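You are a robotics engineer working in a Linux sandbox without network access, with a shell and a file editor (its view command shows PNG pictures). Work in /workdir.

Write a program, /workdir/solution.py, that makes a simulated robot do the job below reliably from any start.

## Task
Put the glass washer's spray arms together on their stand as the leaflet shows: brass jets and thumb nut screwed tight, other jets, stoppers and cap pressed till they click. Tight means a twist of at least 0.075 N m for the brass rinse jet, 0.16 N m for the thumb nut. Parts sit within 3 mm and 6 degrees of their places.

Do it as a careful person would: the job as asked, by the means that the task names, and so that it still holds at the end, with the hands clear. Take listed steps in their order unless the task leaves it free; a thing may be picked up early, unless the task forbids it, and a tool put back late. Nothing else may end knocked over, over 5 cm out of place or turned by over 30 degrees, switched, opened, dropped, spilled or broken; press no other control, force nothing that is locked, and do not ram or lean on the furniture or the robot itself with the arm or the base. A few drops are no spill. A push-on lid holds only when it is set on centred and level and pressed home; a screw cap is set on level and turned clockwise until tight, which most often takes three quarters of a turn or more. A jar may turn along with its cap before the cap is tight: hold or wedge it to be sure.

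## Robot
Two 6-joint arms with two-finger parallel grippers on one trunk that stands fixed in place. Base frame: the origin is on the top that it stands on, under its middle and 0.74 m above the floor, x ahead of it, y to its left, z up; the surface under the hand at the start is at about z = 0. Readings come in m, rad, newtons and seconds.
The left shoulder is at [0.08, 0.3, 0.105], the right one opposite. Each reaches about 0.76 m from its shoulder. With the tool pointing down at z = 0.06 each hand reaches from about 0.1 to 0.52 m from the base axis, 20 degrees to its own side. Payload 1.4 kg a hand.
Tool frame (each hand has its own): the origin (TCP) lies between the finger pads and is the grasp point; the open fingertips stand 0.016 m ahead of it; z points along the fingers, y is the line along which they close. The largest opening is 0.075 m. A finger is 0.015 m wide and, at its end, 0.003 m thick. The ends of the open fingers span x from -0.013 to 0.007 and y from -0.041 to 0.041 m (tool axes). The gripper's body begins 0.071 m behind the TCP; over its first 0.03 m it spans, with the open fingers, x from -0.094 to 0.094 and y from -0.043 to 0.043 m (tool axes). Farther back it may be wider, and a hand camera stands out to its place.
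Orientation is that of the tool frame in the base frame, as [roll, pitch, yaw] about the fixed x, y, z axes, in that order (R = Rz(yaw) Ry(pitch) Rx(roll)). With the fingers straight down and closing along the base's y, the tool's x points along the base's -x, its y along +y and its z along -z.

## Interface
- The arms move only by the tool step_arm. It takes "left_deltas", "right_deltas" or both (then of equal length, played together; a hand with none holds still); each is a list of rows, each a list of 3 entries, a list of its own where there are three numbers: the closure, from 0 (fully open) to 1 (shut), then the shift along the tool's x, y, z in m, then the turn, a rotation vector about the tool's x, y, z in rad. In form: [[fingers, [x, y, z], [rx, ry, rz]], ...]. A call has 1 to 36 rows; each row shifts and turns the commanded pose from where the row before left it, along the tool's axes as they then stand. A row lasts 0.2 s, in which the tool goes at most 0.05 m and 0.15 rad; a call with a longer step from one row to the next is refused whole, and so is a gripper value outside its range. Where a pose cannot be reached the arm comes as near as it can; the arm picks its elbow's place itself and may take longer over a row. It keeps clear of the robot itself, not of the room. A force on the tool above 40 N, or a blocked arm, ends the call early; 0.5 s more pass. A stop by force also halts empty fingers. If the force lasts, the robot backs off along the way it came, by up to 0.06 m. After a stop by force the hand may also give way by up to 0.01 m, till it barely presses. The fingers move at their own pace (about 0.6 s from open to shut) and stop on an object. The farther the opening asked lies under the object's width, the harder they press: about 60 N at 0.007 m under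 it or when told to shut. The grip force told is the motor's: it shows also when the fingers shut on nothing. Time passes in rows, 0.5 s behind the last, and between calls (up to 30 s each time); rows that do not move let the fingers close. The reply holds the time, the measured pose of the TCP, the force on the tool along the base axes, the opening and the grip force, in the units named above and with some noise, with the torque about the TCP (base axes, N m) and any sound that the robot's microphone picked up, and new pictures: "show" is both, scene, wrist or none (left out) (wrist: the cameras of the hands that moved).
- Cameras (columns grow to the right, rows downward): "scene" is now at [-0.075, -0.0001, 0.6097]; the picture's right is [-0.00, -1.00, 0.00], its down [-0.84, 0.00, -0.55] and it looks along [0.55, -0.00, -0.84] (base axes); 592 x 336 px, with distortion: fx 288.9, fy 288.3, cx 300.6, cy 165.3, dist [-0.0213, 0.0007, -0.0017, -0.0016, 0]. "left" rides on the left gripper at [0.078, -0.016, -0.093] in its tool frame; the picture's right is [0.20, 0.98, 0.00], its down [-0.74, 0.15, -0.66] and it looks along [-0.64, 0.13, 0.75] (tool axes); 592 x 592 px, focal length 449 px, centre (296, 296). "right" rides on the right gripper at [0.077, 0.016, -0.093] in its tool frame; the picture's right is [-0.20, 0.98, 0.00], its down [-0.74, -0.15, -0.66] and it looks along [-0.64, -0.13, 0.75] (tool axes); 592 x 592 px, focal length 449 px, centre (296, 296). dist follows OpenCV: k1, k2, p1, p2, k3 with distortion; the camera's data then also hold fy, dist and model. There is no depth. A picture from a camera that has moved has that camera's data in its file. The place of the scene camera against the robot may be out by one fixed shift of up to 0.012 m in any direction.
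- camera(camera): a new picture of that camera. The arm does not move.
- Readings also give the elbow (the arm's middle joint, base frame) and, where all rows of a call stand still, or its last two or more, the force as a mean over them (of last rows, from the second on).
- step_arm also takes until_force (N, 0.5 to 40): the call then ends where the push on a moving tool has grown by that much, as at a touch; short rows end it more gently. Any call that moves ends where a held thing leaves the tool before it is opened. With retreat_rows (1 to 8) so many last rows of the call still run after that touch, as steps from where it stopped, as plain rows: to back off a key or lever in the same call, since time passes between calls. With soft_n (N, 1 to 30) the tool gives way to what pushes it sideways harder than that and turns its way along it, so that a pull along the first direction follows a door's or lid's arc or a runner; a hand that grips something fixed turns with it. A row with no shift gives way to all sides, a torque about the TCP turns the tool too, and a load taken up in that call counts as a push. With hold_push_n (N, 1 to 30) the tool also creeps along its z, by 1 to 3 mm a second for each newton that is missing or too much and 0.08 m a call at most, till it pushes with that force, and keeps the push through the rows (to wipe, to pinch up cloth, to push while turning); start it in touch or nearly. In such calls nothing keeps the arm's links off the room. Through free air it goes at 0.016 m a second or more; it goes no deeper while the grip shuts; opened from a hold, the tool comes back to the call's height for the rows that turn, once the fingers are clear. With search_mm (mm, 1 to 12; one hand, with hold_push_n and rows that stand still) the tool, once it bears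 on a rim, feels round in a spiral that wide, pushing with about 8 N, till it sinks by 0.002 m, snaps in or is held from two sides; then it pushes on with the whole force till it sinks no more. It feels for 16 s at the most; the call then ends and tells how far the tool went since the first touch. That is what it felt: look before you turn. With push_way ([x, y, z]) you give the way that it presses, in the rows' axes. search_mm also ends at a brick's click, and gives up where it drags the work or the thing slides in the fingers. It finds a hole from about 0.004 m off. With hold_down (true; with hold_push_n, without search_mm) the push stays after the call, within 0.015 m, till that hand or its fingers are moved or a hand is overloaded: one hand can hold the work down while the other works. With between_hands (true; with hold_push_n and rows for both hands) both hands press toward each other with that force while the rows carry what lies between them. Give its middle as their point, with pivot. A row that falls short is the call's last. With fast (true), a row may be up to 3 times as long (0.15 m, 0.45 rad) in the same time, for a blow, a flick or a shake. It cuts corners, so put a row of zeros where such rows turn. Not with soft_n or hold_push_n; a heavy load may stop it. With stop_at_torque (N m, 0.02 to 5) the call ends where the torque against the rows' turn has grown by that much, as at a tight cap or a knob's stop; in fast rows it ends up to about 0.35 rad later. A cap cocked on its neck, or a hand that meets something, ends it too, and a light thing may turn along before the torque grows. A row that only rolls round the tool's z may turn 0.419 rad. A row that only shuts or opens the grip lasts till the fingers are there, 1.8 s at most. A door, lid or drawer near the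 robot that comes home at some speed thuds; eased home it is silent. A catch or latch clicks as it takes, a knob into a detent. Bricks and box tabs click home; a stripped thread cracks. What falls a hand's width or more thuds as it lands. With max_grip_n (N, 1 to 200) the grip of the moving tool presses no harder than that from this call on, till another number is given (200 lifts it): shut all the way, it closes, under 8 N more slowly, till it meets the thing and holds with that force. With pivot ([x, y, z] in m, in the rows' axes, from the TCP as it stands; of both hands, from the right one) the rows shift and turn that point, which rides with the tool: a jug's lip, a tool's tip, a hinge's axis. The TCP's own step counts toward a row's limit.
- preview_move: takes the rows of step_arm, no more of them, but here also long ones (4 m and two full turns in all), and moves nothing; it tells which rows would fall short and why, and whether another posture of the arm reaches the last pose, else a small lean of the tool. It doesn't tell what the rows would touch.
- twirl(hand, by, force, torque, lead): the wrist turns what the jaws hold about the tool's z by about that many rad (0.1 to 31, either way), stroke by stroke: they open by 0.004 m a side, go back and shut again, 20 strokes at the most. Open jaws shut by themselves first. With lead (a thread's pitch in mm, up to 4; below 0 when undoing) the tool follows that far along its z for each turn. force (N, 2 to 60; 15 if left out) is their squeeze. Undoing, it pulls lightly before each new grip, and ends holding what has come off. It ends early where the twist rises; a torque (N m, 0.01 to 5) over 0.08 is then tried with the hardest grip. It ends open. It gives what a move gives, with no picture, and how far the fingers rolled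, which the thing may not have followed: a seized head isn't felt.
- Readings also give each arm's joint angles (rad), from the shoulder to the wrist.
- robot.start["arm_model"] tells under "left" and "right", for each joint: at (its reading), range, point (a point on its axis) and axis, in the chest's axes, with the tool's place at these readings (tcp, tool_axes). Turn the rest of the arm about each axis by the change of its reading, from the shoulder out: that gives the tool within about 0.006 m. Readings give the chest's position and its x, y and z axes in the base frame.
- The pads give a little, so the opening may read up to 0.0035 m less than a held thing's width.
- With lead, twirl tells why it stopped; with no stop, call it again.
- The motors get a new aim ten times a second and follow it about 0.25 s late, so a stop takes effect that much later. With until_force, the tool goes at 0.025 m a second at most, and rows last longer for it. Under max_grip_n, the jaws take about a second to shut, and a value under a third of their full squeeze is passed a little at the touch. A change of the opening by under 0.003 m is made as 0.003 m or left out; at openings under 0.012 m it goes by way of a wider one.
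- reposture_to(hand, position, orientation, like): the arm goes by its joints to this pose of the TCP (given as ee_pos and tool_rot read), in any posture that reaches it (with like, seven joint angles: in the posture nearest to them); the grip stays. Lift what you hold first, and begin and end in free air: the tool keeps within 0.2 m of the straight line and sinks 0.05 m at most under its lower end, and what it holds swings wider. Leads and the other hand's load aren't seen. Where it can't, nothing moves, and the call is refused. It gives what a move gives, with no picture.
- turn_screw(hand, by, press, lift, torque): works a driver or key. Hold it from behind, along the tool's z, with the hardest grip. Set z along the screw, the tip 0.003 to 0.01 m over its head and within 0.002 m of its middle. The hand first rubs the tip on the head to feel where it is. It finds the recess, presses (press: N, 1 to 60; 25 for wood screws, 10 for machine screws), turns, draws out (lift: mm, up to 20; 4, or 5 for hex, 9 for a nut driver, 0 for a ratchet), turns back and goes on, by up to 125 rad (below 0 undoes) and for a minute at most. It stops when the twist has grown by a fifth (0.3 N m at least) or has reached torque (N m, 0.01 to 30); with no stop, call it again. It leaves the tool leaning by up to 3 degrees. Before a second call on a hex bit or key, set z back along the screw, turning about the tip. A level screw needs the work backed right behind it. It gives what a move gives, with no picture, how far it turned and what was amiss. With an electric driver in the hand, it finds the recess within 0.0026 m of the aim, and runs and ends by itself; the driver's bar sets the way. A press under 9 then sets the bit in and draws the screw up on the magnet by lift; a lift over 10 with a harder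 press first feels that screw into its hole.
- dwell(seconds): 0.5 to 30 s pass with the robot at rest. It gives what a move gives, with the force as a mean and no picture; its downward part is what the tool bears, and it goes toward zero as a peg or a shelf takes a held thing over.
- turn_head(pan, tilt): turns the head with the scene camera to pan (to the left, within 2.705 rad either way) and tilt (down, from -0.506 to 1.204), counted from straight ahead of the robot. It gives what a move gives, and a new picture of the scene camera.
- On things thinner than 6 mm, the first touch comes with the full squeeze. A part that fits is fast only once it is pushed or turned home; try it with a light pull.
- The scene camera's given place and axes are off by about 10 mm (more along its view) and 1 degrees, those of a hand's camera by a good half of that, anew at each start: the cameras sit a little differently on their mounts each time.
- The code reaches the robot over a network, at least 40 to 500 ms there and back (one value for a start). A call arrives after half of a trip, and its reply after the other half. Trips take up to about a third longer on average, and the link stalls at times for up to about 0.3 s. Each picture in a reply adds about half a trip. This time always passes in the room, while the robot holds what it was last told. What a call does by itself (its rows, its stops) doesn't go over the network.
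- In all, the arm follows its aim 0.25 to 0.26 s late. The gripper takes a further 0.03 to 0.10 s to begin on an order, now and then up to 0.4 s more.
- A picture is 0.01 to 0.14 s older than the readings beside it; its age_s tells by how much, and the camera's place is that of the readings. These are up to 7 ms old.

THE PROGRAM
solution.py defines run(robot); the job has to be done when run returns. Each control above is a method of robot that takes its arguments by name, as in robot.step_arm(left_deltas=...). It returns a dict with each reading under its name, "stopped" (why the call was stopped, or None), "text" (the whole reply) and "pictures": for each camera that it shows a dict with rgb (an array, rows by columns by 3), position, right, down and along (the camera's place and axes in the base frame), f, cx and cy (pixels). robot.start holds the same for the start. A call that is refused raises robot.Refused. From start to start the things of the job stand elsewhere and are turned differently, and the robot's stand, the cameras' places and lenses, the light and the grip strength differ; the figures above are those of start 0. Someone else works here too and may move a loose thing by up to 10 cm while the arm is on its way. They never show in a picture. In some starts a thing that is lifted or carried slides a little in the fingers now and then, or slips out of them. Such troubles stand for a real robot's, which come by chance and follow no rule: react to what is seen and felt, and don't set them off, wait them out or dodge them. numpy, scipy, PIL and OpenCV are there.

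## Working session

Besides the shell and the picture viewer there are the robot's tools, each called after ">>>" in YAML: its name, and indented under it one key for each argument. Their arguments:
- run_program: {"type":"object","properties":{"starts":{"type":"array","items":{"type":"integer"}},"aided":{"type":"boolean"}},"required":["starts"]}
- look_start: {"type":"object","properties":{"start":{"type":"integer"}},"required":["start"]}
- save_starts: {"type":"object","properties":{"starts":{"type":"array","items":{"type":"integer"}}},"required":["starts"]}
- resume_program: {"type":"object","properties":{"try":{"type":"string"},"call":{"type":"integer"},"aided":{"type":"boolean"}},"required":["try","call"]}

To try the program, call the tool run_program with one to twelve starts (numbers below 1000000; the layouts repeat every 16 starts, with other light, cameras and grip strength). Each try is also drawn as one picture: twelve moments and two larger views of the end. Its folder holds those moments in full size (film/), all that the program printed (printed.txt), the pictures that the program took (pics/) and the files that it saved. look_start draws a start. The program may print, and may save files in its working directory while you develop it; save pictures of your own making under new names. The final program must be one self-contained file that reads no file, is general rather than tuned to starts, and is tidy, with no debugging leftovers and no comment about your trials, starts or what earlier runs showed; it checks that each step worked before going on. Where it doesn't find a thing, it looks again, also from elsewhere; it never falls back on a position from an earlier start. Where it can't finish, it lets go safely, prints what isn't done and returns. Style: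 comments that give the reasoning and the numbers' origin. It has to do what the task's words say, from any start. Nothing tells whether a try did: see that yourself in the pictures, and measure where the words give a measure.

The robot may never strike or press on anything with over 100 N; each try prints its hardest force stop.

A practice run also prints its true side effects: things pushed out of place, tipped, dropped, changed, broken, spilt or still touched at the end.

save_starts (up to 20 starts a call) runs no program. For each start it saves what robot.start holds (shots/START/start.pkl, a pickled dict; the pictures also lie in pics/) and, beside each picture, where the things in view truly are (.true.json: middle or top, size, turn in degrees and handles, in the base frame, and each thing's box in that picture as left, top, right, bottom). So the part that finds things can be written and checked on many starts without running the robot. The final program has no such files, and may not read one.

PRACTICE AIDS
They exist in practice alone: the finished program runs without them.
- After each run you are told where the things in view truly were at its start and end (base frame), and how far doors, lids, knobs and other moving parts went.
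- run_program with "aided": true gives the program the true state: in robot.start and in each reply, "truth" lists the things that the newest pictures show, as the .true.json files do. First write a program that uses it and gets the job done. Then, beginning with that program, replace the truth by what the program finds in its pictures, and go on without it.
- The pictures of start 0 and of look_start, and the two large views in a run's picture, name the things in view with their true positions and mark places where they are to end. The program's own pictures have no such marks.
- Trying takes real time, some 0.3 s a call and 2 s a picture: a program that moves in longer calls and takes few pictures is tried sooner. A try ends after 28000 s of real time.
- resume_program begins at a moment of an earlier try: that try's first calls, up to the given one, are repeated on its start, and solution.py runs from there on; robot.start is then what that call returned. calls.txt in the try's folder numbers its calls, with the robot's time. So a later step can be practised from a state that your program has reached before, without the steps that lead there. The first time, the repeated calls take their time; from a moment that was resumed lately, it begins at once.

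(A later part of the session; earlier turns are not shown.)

>>> run_program:
  starts: [0,3,6,8]

```text
start 0: the program ran to its end; ended at 169 s after 50 calls; force stops 0; side effects: none; picture: runs/011_start0/film.png
truly, at the start (base frame, m): spray arm stand middle [0.325, -0.105, 0.074], turned -90.0 degrees; bearing ring middle [0.277, 0.379, 0.013], turned -76.0 degrees; bearing ring middle [0.333, 0.191, 0.013], turned 28.0 degrees; bearing ring middle [0.369, 0.134, 0.013], turned 164.0 degrees; spacer sleeve middle [0.447, 0.262, 0.019], turned -85.0 degrees; wash arm middle [0.325, 0.335, 0.032], turned 0.0 degrees; rinse arm middle [0.268, 0.22, 0.021], turned 103.0 degrees; drive jet middle [0.314, -0.539, 0.009], turned 84.0 degrees; wash jet middle [0.423, -0.502, 0.017], turned 110.0 degrees; wash jet middle [0.459, -0.37, 0.017], turned -27.0 degrees; wash jet middle [0.253, -0.375, 0.017], turned 70.0 degrees; wash jet middle [0.267, -0.321, 0.017], turned 116.0 degrees; drive jet middle [0.272, -0.451, 0.017], turned -96.0 degrees; end stopper middle [0.364, -0.47, 0.019], turned -178.0 degrees; end stopper middle [0.428, -0.424, 0.019], turned 156.0 degrees; brass rinse jet middle [0.269, -0.41, 0.017], turned -9.0 degrees
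truly, at the end (base frame, m): spray arm stand middle [0.325, -0.105, 0.074], turned -90.0 degrees; bearing ring middle [0.277, 0.379, 0.013], turned -76.0 degrees; bearing ring middle [0.333, 0.191, 0.013], turned 28.0 degrees; bearing ring middle [0.369, 0.134, 0.013], turned 164.0 degrees; spacer sleeve middle [0.447, 0.262, 0.019], turned -85.0 degrees; wash arm middle [0.325, 0.335, 0.032], turned 0.0 degrees; rinse arm middle [0.268, 0.22, 0.021], turned 103.0 degrees; drive jet middle [0.314, -0.539, 0.009], turned 84.0 degrees; wash jet middle [0.423, -0.502, 0.017], turned 110.0 degrees; wash jet middle [0.459, -0.37, 0.017], turned -27.0 degrees; wash jet middle [0.253, -0.375, 0.017], turned 70.0 degrees; wash jet middle [0.267, -0.321, 0.017], turned 116.0 degrees; drive jet middle [0.272, -0.451, 0.017], turned -96.0 degrees; end stopper middle [0.364, -0.47, 0.019], turned -178.0 degrees; end stopper middle [0.428, -0.424, 0.019], turned 156.0 degrees; brass rinse jet middle [0.269, -0.41, 0.017], turned -9.0 degrees

start 3: the program ran to its end; ended at 148 s after 50 calls; force stops 0; side effects: none; picture: runs/011_start3/film.png
truly, at the start (base frame, m): spray arm stand middle [0.325, -0.105, 0.074], turned -90.0 degrees; bearing ring middle [0.357, 0.368, 0.013], turned -112.0 degrees; bearing ring middle [0.303, 0.186, 0.013], turned -114.0 degrees; bearing ring middle [0.37, 0.089, 0.005], turned -126.0 degrees; spacer sleeve middle [0.45, 0.187, 0.019], turned -8.0 degrees; wash arm middle [0.325, 0.335, 0.032], turned 0.0 degrees; rinse arm middle [0.278, 0.209, 0.023], turned -53.0 degrees; drive jet middle [0.264, -0.525, 0.017], turned -55.0 degrees; wash jet middle [0.526, -0.465, 0.009], turned -88.0 degrees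; wash jet middle [0.434, -0.526, 0.017], turned 121.0 degrees; wash jet middle [0.369, -0.394, 0.017], turned -7.0 degrees; wash jet middle [0.291, -0.39, 0.017], turned 87.0 degrees; drive jet middle [0.25, -0.308, 0.017], turned 10.0 degrees; end stopper middle [0.155, -0.325, 0.011], turned 80.0 degrees; end stopper middle [0.22, -0.37, 0.021], turned -90.0 degrees; brass rinse jet middle [0.292, -0.31, 0.017], turned -90.0 degrees
truly, at the end (base frame, m): spray arm stand middle [0.325, -0.105, 0.074], turned -90.0 degrees; bearing ring middle [0.357, 0.368, 0.013], turned -112.0 degrees; bearing ring middle [0.303, 0.186, 0.013], turned -114.0 degrees; bearing ring middle [0.37, 0.089, 0.005], turned -126.0 degrees; spacer sleeve middle [0.45, 0.187, 0.019], turned -8.0 degrees; wash arm middle [0.325, 0.335, 0.032], turned 0.0 degrees; rinse arm middle [0.278, 0.209, 0.023], turned -53.0 degrees; drive jet middle [0.264, -0.525, 0.017], turned -55.0 degrees; wash jet middle [0.526, -0.465, 0.009], turned -88.0 degrees; wash jet middle [0.369, -0.394, 0.017], turned -7.0 degrees; wash jet middle [0.291, -0.39, 0.017], turned 87.0 degrees; drive jet middle [0.25, -0.308, 0.017], turned 10.0 degrees; end stopper middle [0.155, -0.325, 0.011], turned 80.0 degrees; end stopper middle [0.22, -0.37, 0.021], turned -90.0 degrees; brass rinse jet middle [0.292, -0.31, 0.017], turned -90.0 degrees; brass rinse jet middle [0.33, -0.313, 0.017], turned -79.0 degrees

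start 6: the program ran to its end; ended at 192 s after 52 calls; force stops 0; side effects: none; picture: runs/011_start6/film.png
truly, at the start (base frame, m): spray arm stand middle [0.25, -0.108, 0.074], turned -89.0 degrees; bearing ring middle [0.432, 0.304, 0.013], turned -147.0 degrees; bearing ring middle [0.289, 0.134, 0.013], turned 22.0 degrees; bearing ring middle [0.347, 0.126, 0.011], turned -31.0 degrees; spacer sleeve middle [0.18, 0.17, 0.019], turned 21.0 degrees; wash arm middle [0.312, 0.34, 0.032], turned 2.0 degrees; rinse arm middle [0.315, 0.25, 0.031], turned -88.0 degrees; drive jet middle [0.436, -0.544, 0.009], turned -179.0 degrees; wash jet middle [0.352, -0.475, 0.017], turned -42.0 degrees; wash jet middle [0.33, -0.564, 0.009], turned -166.0 degrees; wash jet middle [0.366, -0.354, 0.017], turned 3.0 degrees; wash jet middle [0.252, -0.357, 0.017], turned 9.0 degrees; drive jet middle [0.337, -0.403, 0.017], turned -151.0 degrees; end stopper middle [0.194, -0.287, 0.019], turned -41.0 degrees; brass rinse jet middle [0.331, -0.325, 0.017], turned -170.0 degrees; brass rinse jet middle [0.254, -0.457, 0.017], turned -110.0 degrees
truly, at the end (base frame, m): spray arm stand middle [0.25, -0.108, 0.074], turned -89.0 degrees; bearing ring middle [0.432, 0.304, 0.013], turned -147.0 degrees; bearing ring middle [0.289, 0.134, 0.013], turned 22.0 degrees; bearing ring middle [0.347, 0.126, 0.011], turned -31.0 degrees; spacer sleeve middle [0.18, 0.17, 0.019], turned 21.0 degrees; wash arm middle [0.312, 0.34, 0.032], turned 2.0 degrees; rinse arm middle [0.315, 0.25, 0.031], turned -88.0 degrees; drive jet middle [0.436, -0.544, 0.009], turned -179.0 degrees; wash jet middle [0.352, -0.475, 0.017], turned -42.0 degrees;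 wash jet middle [0.366, -0.354, 0.017], turned 3.0 degrees; wash jet middle [0.252, -0.357, 0.017], turned 9.0 degrees; drive jet middle [0.337, -0.403, 0.017], turned -151.0 degrees; end stopper middle [0.194, -0.287, 0.019], turned -41.0 degrees; brass rinse jet middle [0.331, -0.325, 0.017], turned -170.0 degrees; brass rinse jet middle [0.25, -0.318, 0.017], turned 167.0 degrees; brass rinse jet middle [0.232, -0.398, 0.017], turned -75.0 degrees

start 8: the program ran to its end; ended at 175 s after 51 calls; force stops 0; side effects: none; picture: runs/011_start8/film.png
truly, at the start (base frame, m): spray arm stand middle [0.34, -0.123, 0.074], turned 90.0 degrees; bearing ring middle [0.216, 0.222, 0.013], turned 75.0 degrees; bearing ring middle [0.315, 0.112, 0.013], turned 163.0 degrees; bearing ring middle [0.303, 0.162, 0.013], turned -98.0 degrees; spacer sleeve middle [0.406, 0.344, 0.016], turned 103.0 degrees; wash arm middle [0.325, 0.285, 0.032], turned 0.0 degrees; rinse arm middle [0.325, 0.195, 0.031], turned -90.0 degrees; drive jet middle [0.389, -0.352, 0.017], turned -61.0 degrees; wash jet middle [0.415, -0.534, 0.017], turned -44.0 degrees; wash jet middle [0.201, -0.455, 0.017], turned -85.0 degrees; wash jet middle [0.333, -0.36, 0.017], turned -54.0 degrees; wash jet middle [0.273, -0.44, 0.017], turned 179.0 degrees; drive jet middle [0.27, -0.402, 0.017], turned 66.0 degrees; end stopper middle [0.128, -0.568, 0.011], turned -63.0 degrees; end stopper middle [0.196, -0.498, 0.019], turned -131.0 degrees; brass rinse jet middle [0.349, -0.414, 0.017], turned 3.0 degrees
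truly, at the end (base frame, m): spray arm stand middle [0.34, -0.123, 0.074], turned 90.0 degrees; bearing ring middle [0.216, 0.222, 0.013], turned 75.0 degrees; bearing ring middle [0.315, 0.112, 0.013], turned 163.0 degrees; bearing ring middle [0.303, 0.162, 0.013], turned -98.0 degrees; spacer sleeve middle [0.406, 0.344, 0.016], turned 103.0 degrees; wash arm middle [0.325, 0.285, 0.032], turned 0.0 degrees; rinse arm middle [0.325, 0.195, 0.031], turned -90.0 degrees; drive jet middle [0.389, -0.352, 0.017], turned -61.0 degrees; wash jet middle [0.415, -0.534, 0.017], turned -44.0 degrees; wash jet middle [0.201, -0.455, 0.017], turned -85.0 degrees; wash jet middle [0.333, -0.36, 0.017], turned -54.0 degrees; wash jet middle [0.273, -0.44, 0.017], turned 179.0 degrees; drive jet middle [0.27, -0.402, 0.017], turned 66.0 degrees; end stopper middle [0.128, -0.568, 0.011], turned -63.0 degrees; end stopper middle [0.196, -0.498, 0.019], turned -131.0 degrees; brass rinse jet middle [0.349, -0.414, 0.017], turned 3.0 degrees
```

```bash
cd /workdir && ls && wc -l src/* dev/*.py && ls runs/011_start0 | head -80
```

```text
__pycache__
build.sh
dev
pics
runs
shots
solution.py
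src
start0
tmp
   239 src/10_geometry.py
   120 src/20_things.py
   182 src/30_vision.py
    67 src/40_chain.py
   187 src/50_arm.py
   291 src/60_world.py
   139 src/70_hands.py
    29 dev/a1.py
    26 dev/a2.py
    35 dev/a3.py
    34 dev/a4.py
    26 dev/a5.py
    18 dev/a6.py
    39 dev/a7.py
    21 dev/b1.py
    25 dev/b2.py
    79 dev/base.py
    18 dev/crop.py
    21 dev/d1.py
    19 dev/d2.py
    22 dev/d3.py
    49 dev/dims.py
    41 dev/dims2.py
    23 dev/dims3.py
     4 dev/exp.py
    16 dev/fake.py
  1225 dev/lib.py
   341 dev/lib0.py
    46 dev/models.py
    53 dev/tail.py
    14 dev/util.py
   196 dev/vis.py
  3645 total
calls.txt
ck_16_begun.pkl
ck_50_surveyed.pkl
film
film.png
log.pkl
log.txt
pics
printed.txt
solution.py
v005.jpg
v007.jpg
v009.jpg
v012.jpg
v014.jpg
v016.jpg
v018.jpg
v020.jpg
v022.jpg
v024.jpg
v026.jpg
v029.jpg
v031.jpg
v033.jpg
v035.jpg
v037.jpg
v040.jpg
v042.jpg
v044.jpg
v046.jpg
v048.jpg
v050.jpg
```

```bash
cd /workdir && cat src/00* src/10* src/20*
```

```text
"""Puts the glass washer's spray arms together on their stand."""
import functools
import itertools

import cv2
import numpy as np
from numpy.linalg import inv, norm
from scipy.linalg import block_diag
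from scipy.spatial import ConvexHull, cKDTree
from scipy.spatial.transform import Rotation

cv2.setNumThreads(1)
MM, DEG = 1e-3, np.pi / 180
EX, EY, UP = np.eye(3)


# ---------------------------------------------------------------- poses and shapes

def rot(vector):
    """Rotation matrix of a rotation vector, or of many."""
    vector = np.asarray(vector, float)
    return Rotation.from_rotvec(vector.reshape(-1, 3)).as_matrix().reshape(vector.shape + (3,))


def turn_of(R):
    """Rotation vector of a rotation matrix, or of many."""
    return Rotation.from_matrix(R.reshape(-1, 3, 3)).as_rotvec().reshape(R.shape[:-1])


def frame(R=np.eye(3), p=(0, 0, 0)):
    M = np.zeros(np.broadcast_shapes(np.shape(R)[:-2], np.shape(p)[:-1]) + (4, 4))
    M[..., :3, :3], M[..., :3, 3], M[..., 3, 3] = R, p, 1
    return M


def apply(M, points):
    return points @ np.swapaxes(M[..., :3, :3], -1, -2) + (M[..., None, :3, 3] if M.ndim > 2 else M[:3, 3])


def nudge(M, step):
    """The pose shifted by step[:3] and turned about its own origin by step[3:], in the outer axes."""
    step = np.asarray(step, float)
    return frame(rot(step[..., 3:]) @ M[..., :3, :3], M[..., :3, 3] + step[..., :3])


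def offset(A, B):
    """The step for which nudge(B, step) is A."""
    turn = turn_of(A[..., :3, :3] @ np.swapaxes(B[..., :3, :3], -1, -2))
    return np.concatenate([A[..., :3, 3] - B[..., :3, 3], turn], -1)


def raised(M, height):
    return frame(M[..., :3, :3], M[..., :3, 3] + np.multiply.outer(height, UP))


def unit(v):
    return v / np.maximum(norm(v, axis=-1, keepdims=True), 1e-12)


def heading(angle):
    return np.stack([np.cos(angle), np.sin(angle), np.zeros_like(angle)], -1)


def lever(arm):
    """Turns a small shift and turn about one point into those about a point `arm` away from it."""
    L = np.eye(6)
    L[:3, 3:] = np.cross(arm, np.eye(3))
    return L


def spread(shift, turn):
    """Covariance of a pose from standard deviations in mm and degrees (one number or three each)."""
    return np.diag(np.r_[np.broadcast_to(shift, 3) * MM, np.broadcast_to(turn, 3) * DEG] ** 2)


def along(starts, spans, step):
    """Points every `step` along straight pieces, and the direction at each."""
    counts = np.maximum(1, np.round(norm(spans, axis=1) / step)).astype(int)
    piece = np.repeat(np.arange(len(counts)), counts)
    share = (np.arange(len(piece)) - (np.cumsum(counts) - counts)[piece] + .5) / counts[piece]
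    return starts[piece] + share[:, None] * spans[piece], unit(spans)[piece]


class Lathe:
    """A turned shape: its closed (radius, height) profile in mm, going out, up and in again.

    The circles at the corners listed in `smooth` show in a picture only as part of the silhouette.
    """

    def __init__(self, profile, at=(0, 0, 0), smooth=()):
        self.profile, self.at, self.smooth = np.array(profile, float) * MM, np.array(at, float) * MM, smooth
        self.spans = np.roll(self.profile, -1, 0) - self.profile
        self.normals = unit(self.spans[:, ::-1] * [1, -1])
        self.off_axis = 2 * self.profile[:, 0] + self.spans[:, 0] > 0
        ring = heading(np.arange(12) * 30 * DEG)
        self.corners = np.vstack([r * ring + z * UP for r, z in self.profile]) + self.at

    def edges(self, eye, step):
        eye = eye - self.at
        points, ways = [], []
        for i, (r, z) in enumerate(self.profile):
            if r > 0:
                out = heading(np.linspace(0, 2 * np.pi, max(10, int(2 * np.pi * r / step)), endpoint=False))
                a, b = (nr * (out @ eye - r) + nz * (eye[2] - z) > 0 for nr, nz in self.normals[[i - 1, i]])
                out = out[a ^ b if i in self.smooth else a | b]
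                points.append(r * out + z * UP)
                ways.append(out[:, [1, 0, 2]] * [-1, 1, 0])
            nr, nz = self.normals[i]
            grazing = (r - nz / nr * (eye[2] - z)) / max(np.hypot(*eye[:2]), 1e-9) if nr > .05 else 1
            if abs(grazing) < 1:
                p, d = along(self.profile[[i]], self.spans[[i]], step)
                for out in heading(np.arctan2(eye[1], eye[0]) + np.arccos(grazing) * np.array([1, -1])):
                    points.append(p @ [out, UP])
                    ways.append(d @ [out, UP])
        return np.vstack(points) + self.at, np.vstack(ways)

    def hides(self, points, rays):
        """Whether each ray meets one of the cones that make up the surface."""
        o, v = (points - self.at).T[:, :, None], rays.T[:, :, None]
        (r, z), (dr, dz) = self.profile[self.off_axis].T, self.spans[self.off_axis].T
        dz = np.where(np.abs(dz) < 1e-6, 1e-6, dz)
        r0, rv = r + dr / dz * (o[2] - z), dr / dz * v[2]
        a, b = v[0] ** 2 + v[1] ** 2 - rv ** 2, o[0] * v[0] + o[1] * v[1] - r0 * rv
        disc = b * b - a * (o[0] ** 2 + o[1] ** 2 - r0 ** 2)
        t = (np.sqrt(np.maximum(disc, 0)) * [[[1]], [[-1]]] - b) / a
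        share = (o[2] + t * v[2] - z) / dz
        return ((disc > 0) & (t > .6 * MM) & (share >= 0) & (share <= 1)).any((0, 2))

    def dots(self, step):
        return np.vstack([r * heading(np.linspace(0, 2 * np.pi, int(7 * r / step) + 2)[1:]) + z * UP
                          for r, z in along(self.profile, self.spans, step / 2)[0]]) + self.at


class Block:
    """The convex hull of corners given in mm. Of a plain one only the silhouette shows."""

    def __init__(self, corners, plain=False):
        hull = ConvexHull(np.array(corners, float) * MM)
        planes, self.corners = hull.equations, hull.points[hull.vertices]
        ribs = np.array([(*np.delete(face, k), i, j) for i, face in enumerate(hull.simplices)
                         for k, j in enumerate(hull.neighbors[i]) if j > i and planes[i, :3] @ planes[j, :3] < .9999])
        self.starts = hull.points[ribs[:, 0]]
        self.spans = hull.points[ribs[:, 1]] - self.starts
        self.sides = planes[ribs[:, 2:]]
        self.smooth = plain | (self.sides[:, :, :3].prod(1).sum(1) > .8)
        self.planes, self.faces = np.unique(planes.round(6), axis=0), hull.points[hull.simplices]

    def edges(self, eye, step):
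        a, b = (self.sides @ np.r_[eye, 1] > 0).T
        shown = np.where(self.smooth, a ^ b, a | b)
        return along(self.starts[shown], self.spans[shown], step)

    def hides(self, points, rays):
        rate = rays @ self.planes[:, :3].T + 1e-12
        t = -(points @ self.planes[:, :3].T + self.planes[:, 3] + .1 * MM) / rate
        return np.where(rate > 0, t, np.inf).min(1) > np.maximum(np.where(rate < 0, t, -np.inf).max(1), 0)

    def dots(self, step):
        a, b, c = self.faces.transpose(1, 0, 2)
        faces = np.repeat(self.faces, (norm(np.cross(b - a, c - a), axis=1) / step ** 2 / 3).astype(int), 0)
        inner = np.einsum('nk,nki->ni', np.random.default_rng(0).dirichlet([1, 1, 1], len(faces)), faces)
        return np.vstack([self.corners, along(self.starts, self.spans, step)[0], inner])


class Wire:
    """A line through points given in mm."""

    def __init__(self, corners):
        self.corners = np.array(corners, float) * MM

    def edges(self, eye, step):
        return along(self.corners[:-1], np.diff(self.corners, axis=0), step)

    def hides(self, points, rays):
        return np.zeros(len(points), bool)

    def dots(self, step):
        return self.edges(None, step)[0]


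def box(xs, ys, zs, plain=False):
    return Block(list(itertools.product(xs, ys, zs)), plain)


def tube(radius, low, high, bore=0, at=(0, 0, 0)):
    return Lathe([(bore, low), (radius, low), (radius, high), (bore, high)], at)


class Body:
    """Several shapes as one. `dots` are points about `step` apart on its surface, `few_dots` some of them."""

    def __init__(self, shapes, step=3.5 * MM):
        self.shapes, self.corners = shapes, np.vstack([shape.corners for shape in shapes])
        self.middles = np.array([shape.corners.mean(0) for shape in shapes])
        self.radii = np.array([norm(shape.corners - m, axis=1).max() for shape, m in zip(shapes, self.middles)])
        self.middle = (self.corners.min(0) + self.corners.max(0)) / 2
        self.radius = norm(self.corners - self.middle, axis=1).max()
        dots = np.vstack([shape.dots(step) for shape in shapes])
        self.dots, self.few_dots = (dots[np.unique((dots / cell).round(), axis=0, return_index=True)[1]]
                                    for cell in (step, 9 * MM))

    def hides(self, points, eye):
        rays, hidden = unit(eye - points), np.zeros(len(points), bool)
        apart = self.middles[:, None] - points
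        near = (apart ** 2).sum(2) - np.maximum((apart * rays).sum(2), 0) ** 2 < self.radii[:, None] ** 2
        for shape, some in zip(self.shapes, near):
            if some.any():
                hidden[some] |= shape.hides(points[some], rays[some])
        return hidden

    def outline(self, eye, step):
        """Points on the edges that can be seen from `eye`, and the edge's direction at each."""
        points, ways = map(np.vstack, zip(*(shape.edges(eye, step) for shape in self.shapes)))
        seen = ~self.hides(points, eye)
        return points[seen], ways[seen]


class Thing:
    """A body at a pose. `score` is how well it fitted in the closest picture so far, at `scale` pixels a metre."""

    def __init__(self, kind, pose):
        self.kind, self.pose, self.score, self.scale = kind, pose, 0, 0

    @property
    def middle(self):
        return apply(self.pose, self.kind.middle)

    @property
    def dots(self):
        return apply(self.pose, self.kind.dots)

    def correct(self, change):
        self.pose = nudge(self.pose, change)

    def hides(self, points, eye):
        back = inv(self.pose)
        return self.kind.hides(apply(back, points), apply(back, eye))


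# ---------------------------------------------------------------- the things, in mm as measured in close pictures

class Part(Body):
    """A kind of part. Its origin is the middle of its underside and z is its axis.

    width is what the fingers span and grips are the heights on the axis where the pads may take it. hue is
    the logarithm of red and of blue over green, and shade the range of the logarithm of its brightness over
    the table's.
    """

    def __init__(self, name, shapes, width, grips, hue=(0, 0), shade=(-3, 1)):
        super().__init__(shapes)
        self.name, self.width, self.grips = name, width * MM, np.array(grips) * MM
        self.hue, self.shade = np.array(hue), shade
        self.height = self.corners[:, 2].max()
        self.hull = box(*zip(self.corners.min(0) / MM, self.corners.max(0) / MM))


def collar(radius, height):
    """A piece that goes on the spindle, with its chamfered bore."""
    return Lathe([(8.3, 0), (radius, 0), (radius, height), (8.3, height), (7.45, height - .85), (7.45, .85)],
                 smooth=(0, 3))


def spray_arm(hub, length, width, rounding, bevel, top, nipple, nipples):
    """The shapes of an arm along x; length and width are halves, nipple is (radius, top)."""
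    plan = [(15, width)] + [(length - rounding * (1 - np.sin(a)), width - rounding * (1 - np.cos(a)))
                            for a in np.arange(4) * 30 * DEG]
    levels = (bevel, 3), (0, 3 + bevel), (0, top - bevel), (bevel, top)
    r, z = nipple
    shapes = [collar(*hub)]
    for end in 1, -1:
        shapes.append(Block([(end * (x - inset), side * (y - inset), level)
                             for x, y in plan for side in (1, -1) for inset, level in levels], plain=True))
        shapes += [Lathe([(0, top), (r, top), (r, z - 1.4), (r - 1.4, z), (r / 2, z), (0, z)], (end * x, 0, 0), (1, 2))
                   for x in nipples]
    return shapes


def fork(across, outer, inner, seat, top, at):
    """The two tapered ears of one of the stand's forks, `at` from the spindle; they part along x or along y."""
    ear = (inner, seat), (outer, seat), (outer, top), (outer - 1, top), (inner, top - 5)
    return [Block([((side * u, at + d) if across == 'x' else (at + d, side * u)) + (z,)
                   for u, z in ear for d in (-4.6, 4.6)], plain=True) for side in (1, -1)]


def stand_shapes():
    """The low forks lie on x and the tall ones on y."""
    shapes = [box((-145, 145), (-28, 28), (0, 8)),
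              Lathe([(0, 8), (15.5, 8), (15.5, 26.4), (7, 26.4), (7, 122.2), (5.5, 123.7), (3.9, 123.7), (3.9, 147),
                     (2.9, 148), (0, 148)])]
    for end in 1, -1:
        low, tall = end * 92.2 + np.array([-4.6, 4.6]), end * 85.3 + np.array([-4.6, 4.6])
        shapes += [box((-27, 27), (end * 28, end * 135), (0, 8)), box(low, (-20.2, 20.2), (8, 38.3), True),
                   box((-7.5, 7.5), tall, (8, 91.9), True), box((-13.2, 13.2), tall, (91.9, 96.8), True)]
        shapes += fork('y', 20.2, 16, 38.3, 49.6, end * 92.2) + fork('x', 13.2, 9, 96.8, 107.6, end * 85.3)
    return shapes


def arm_board_shapes():
    """Four pegs, and two cradles for each arm."""
    shapes = [tube(4.9, 8, 13.4, at=(x, -95.3, 0)) for x in (101, 25, -40, -105)]
    for x, (y, half) in itertools.product((-88.5, 88.5), ((80.5, 19.2), (-10, 12.4))):
        shapes.append(box((x - 3.4, x + 3.4), (y - half, y + half), (8, 19.7), True))
        shapes += [box((x - 3.4, x + 3.4), (y + side * half, y + side * (half - 2.6)), (19.7, 25), True)
                   for side in (1, -1)]
    return shapes


def rounded(half_x, half_y, radius, z):
    turn = np.arange(4) * 30 * DEG
    quarter = np.c_[half_x - radius * (1 - np.cos(turn)), half_y - radius * (1 - np.sin(turn)), np.full(4, z)]
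    half = np.vstack([quarter, quarter[::-1] * [-1, 1, 1]])
    return np.vstack([half, half * [-1, -1, 1], half[:1]])


JET_SHAPES = [Lathe([(0, 9), (5.2, 9), (5.2, 0), (9, 0), (9, 13.6), (1.9, 16.8), (0, 16.8)])]
BLUE_JET = Part('blue jet', JET_SHAPES, 18, (7.5, 9.5), (-.4, .52))
ORANGE_JET = Part('orange jet', JET_SHAPES, 18, (7.5, 9.5), (.6, -.57))
CAP = Part('red cap', [Lathe([(0, 9), (4.5, 9), (4.5, 0), (9, 0), (9, 12.5), (6.25, 14.8), (0, 16)], smooth=(5,))],
           18, (7.5, 9.5), (1, -.08))
STOPPER = Part('stopper', [Lathe([(0, 0), (4.5, 0), (5.9, 1.4), (5.9, 9), (11, 9), (11, 20), (9.5, 21.5), (0, 21.5)],
                                 smooth=(2,))], 22, (13.5, 16.5, 18), shade=(-4, -.7))
BRASS_JET = Part('brass jet', [Block([9.8 * heading(a) + z * UP for a in np.arange(6) * 60 * DEG for z in (0, 10.9)]),
                               Lathe([(0, 10.9), (7.7, 10.9), (7.7, 14), (4, 18), (1, 18), (1, 14), (0, 14)],
                                     smooth=(2,)),
                               Lathe([(0, 0), (4.5, 0), (4.5, .1), (0, .1)])], 17, (7.5, 9), (.22, -.66))
RING = Part('ring', [collar(16, 8.8)], 32, (7, 8.5), shade=(-.7, 1))
SLEEVE = Part('sleeve', [collar(13.55, 22)], 27, (8, 11, 14))
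NUT = Part('thumb nut', [Lathe([(5.2, 0), (16.4, 0), (16.4, 14), (5.2, 14), (4.2, 13), (4.2, 1)], smooth=(0, 3))],
           33, (7.5, 9.5))
WASH_NIPPLES, RINSE_NIPPLES, END_HOLE = (52.3, 78.5, 104.7), (58.5, 114.1), 130.6
WASH_ARM = Part('wash arm', spray_arm((21, 25.4), 145.3, 15, 13.7, 1, 17.6, (4.9, 26.9), WASH_NIPPLES)
                + [Wire(6.7 * heading(np.arange(19) * 20 * DEG) + [x, 0, 17.6]) for x in (END_HOLE, -END_HOLE)],
                42, (12, 17, 21))
RINSE_ARM = Part('rinse arm', spray_arm((16.9, 18.6), 128.4, 7.6, 3, 2.2, 16.8, (3.95, 24.8), RINSE_NIPPLES),
                 34, (9, 12, 15))
STAND = Body(stand_shapes())
BOARD_HALF, BOARD_TOP = np.array([.15, .13]), 8 * MM
BOARD = box((-150, 150), (-130, 130), (0, 8), True)
ARM_FIXTURES = Body(arm_board_shapes())
JET_FIXTURES = Body([tube(10.4, 8, 18.5, 6.7, (-104.8, y, 0)) for y in (30.2, 90.4)])
ARM_BOARD, JET_BOARD = (Body([BOARD] + fixtures.shapes, 20 * MM) for fixtures in (ARM_FIXTURES, JET_FIXTURES))
TUB = Body([Block(np.vstack([rounded(145, 110, 15, 85), rounded(130, 97, 15, 0)]))], 10 * MM)
LEAFLET = Body([Block([(x + d, y, z) for x, z in ((0, 1), (134, 265)) for y in (-210, 210) for d in (0, 1)]),
                Wire([(4, -200, 10), (4, 200, 10)])], 12 * MM)

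# A finger in the tool's axes, with y counted from its pad. It is flat towards +x and flares out towards -x.
FINGER = [[(x, y, z) for xs, thick, z in levels for x in xs for y in (0, thick)] for levels in (
    (((-4, 7), 2.8, 16), ((-30, 7), 7.6, -11)), (((-30, 7), 7.6, -11), ((-62, 7), 22, -45)),
    (((-90, 7), 24, -45), ((-90, 7), 24, -67)))]
FINGERS = [Body([Block(np.array(piece) * [1, side, 1]) for piece in FINGER], 20 * MM) for side in (1, -1)]
FINGER_BACK = [(7, 0, 16), (-3.96, 0, 16), (-16.57, .11, 2.42), (-51.83, 2.49, -36)]
FINGER_SIDE = [(7, 0, 16), (7, 2.8, 16), (7, 7.58, -11.16), (7, 23.28, -49)]
RAIL = Body([box((-89, 7), (-44, 44), (-86, -58))], 20 * MM)
MOTOR = Block([31 * heading(a) + [-44, 0, z] for a in np.arange(8) * 45 * DEG for z in (-86, -205)])
ROBOT = [Thing(Body([tube(radius, 0, top)], 12 * MM), frame(p=at))  # the head's post and the arms' feet
         for radius, top, at in ((60, 400, (0, 0, 0)), (50, 150, (.06, .3, 0)), (50, 150, (.06, -.3, 0)))]

cat: 'src/00*': No such file or directory
```

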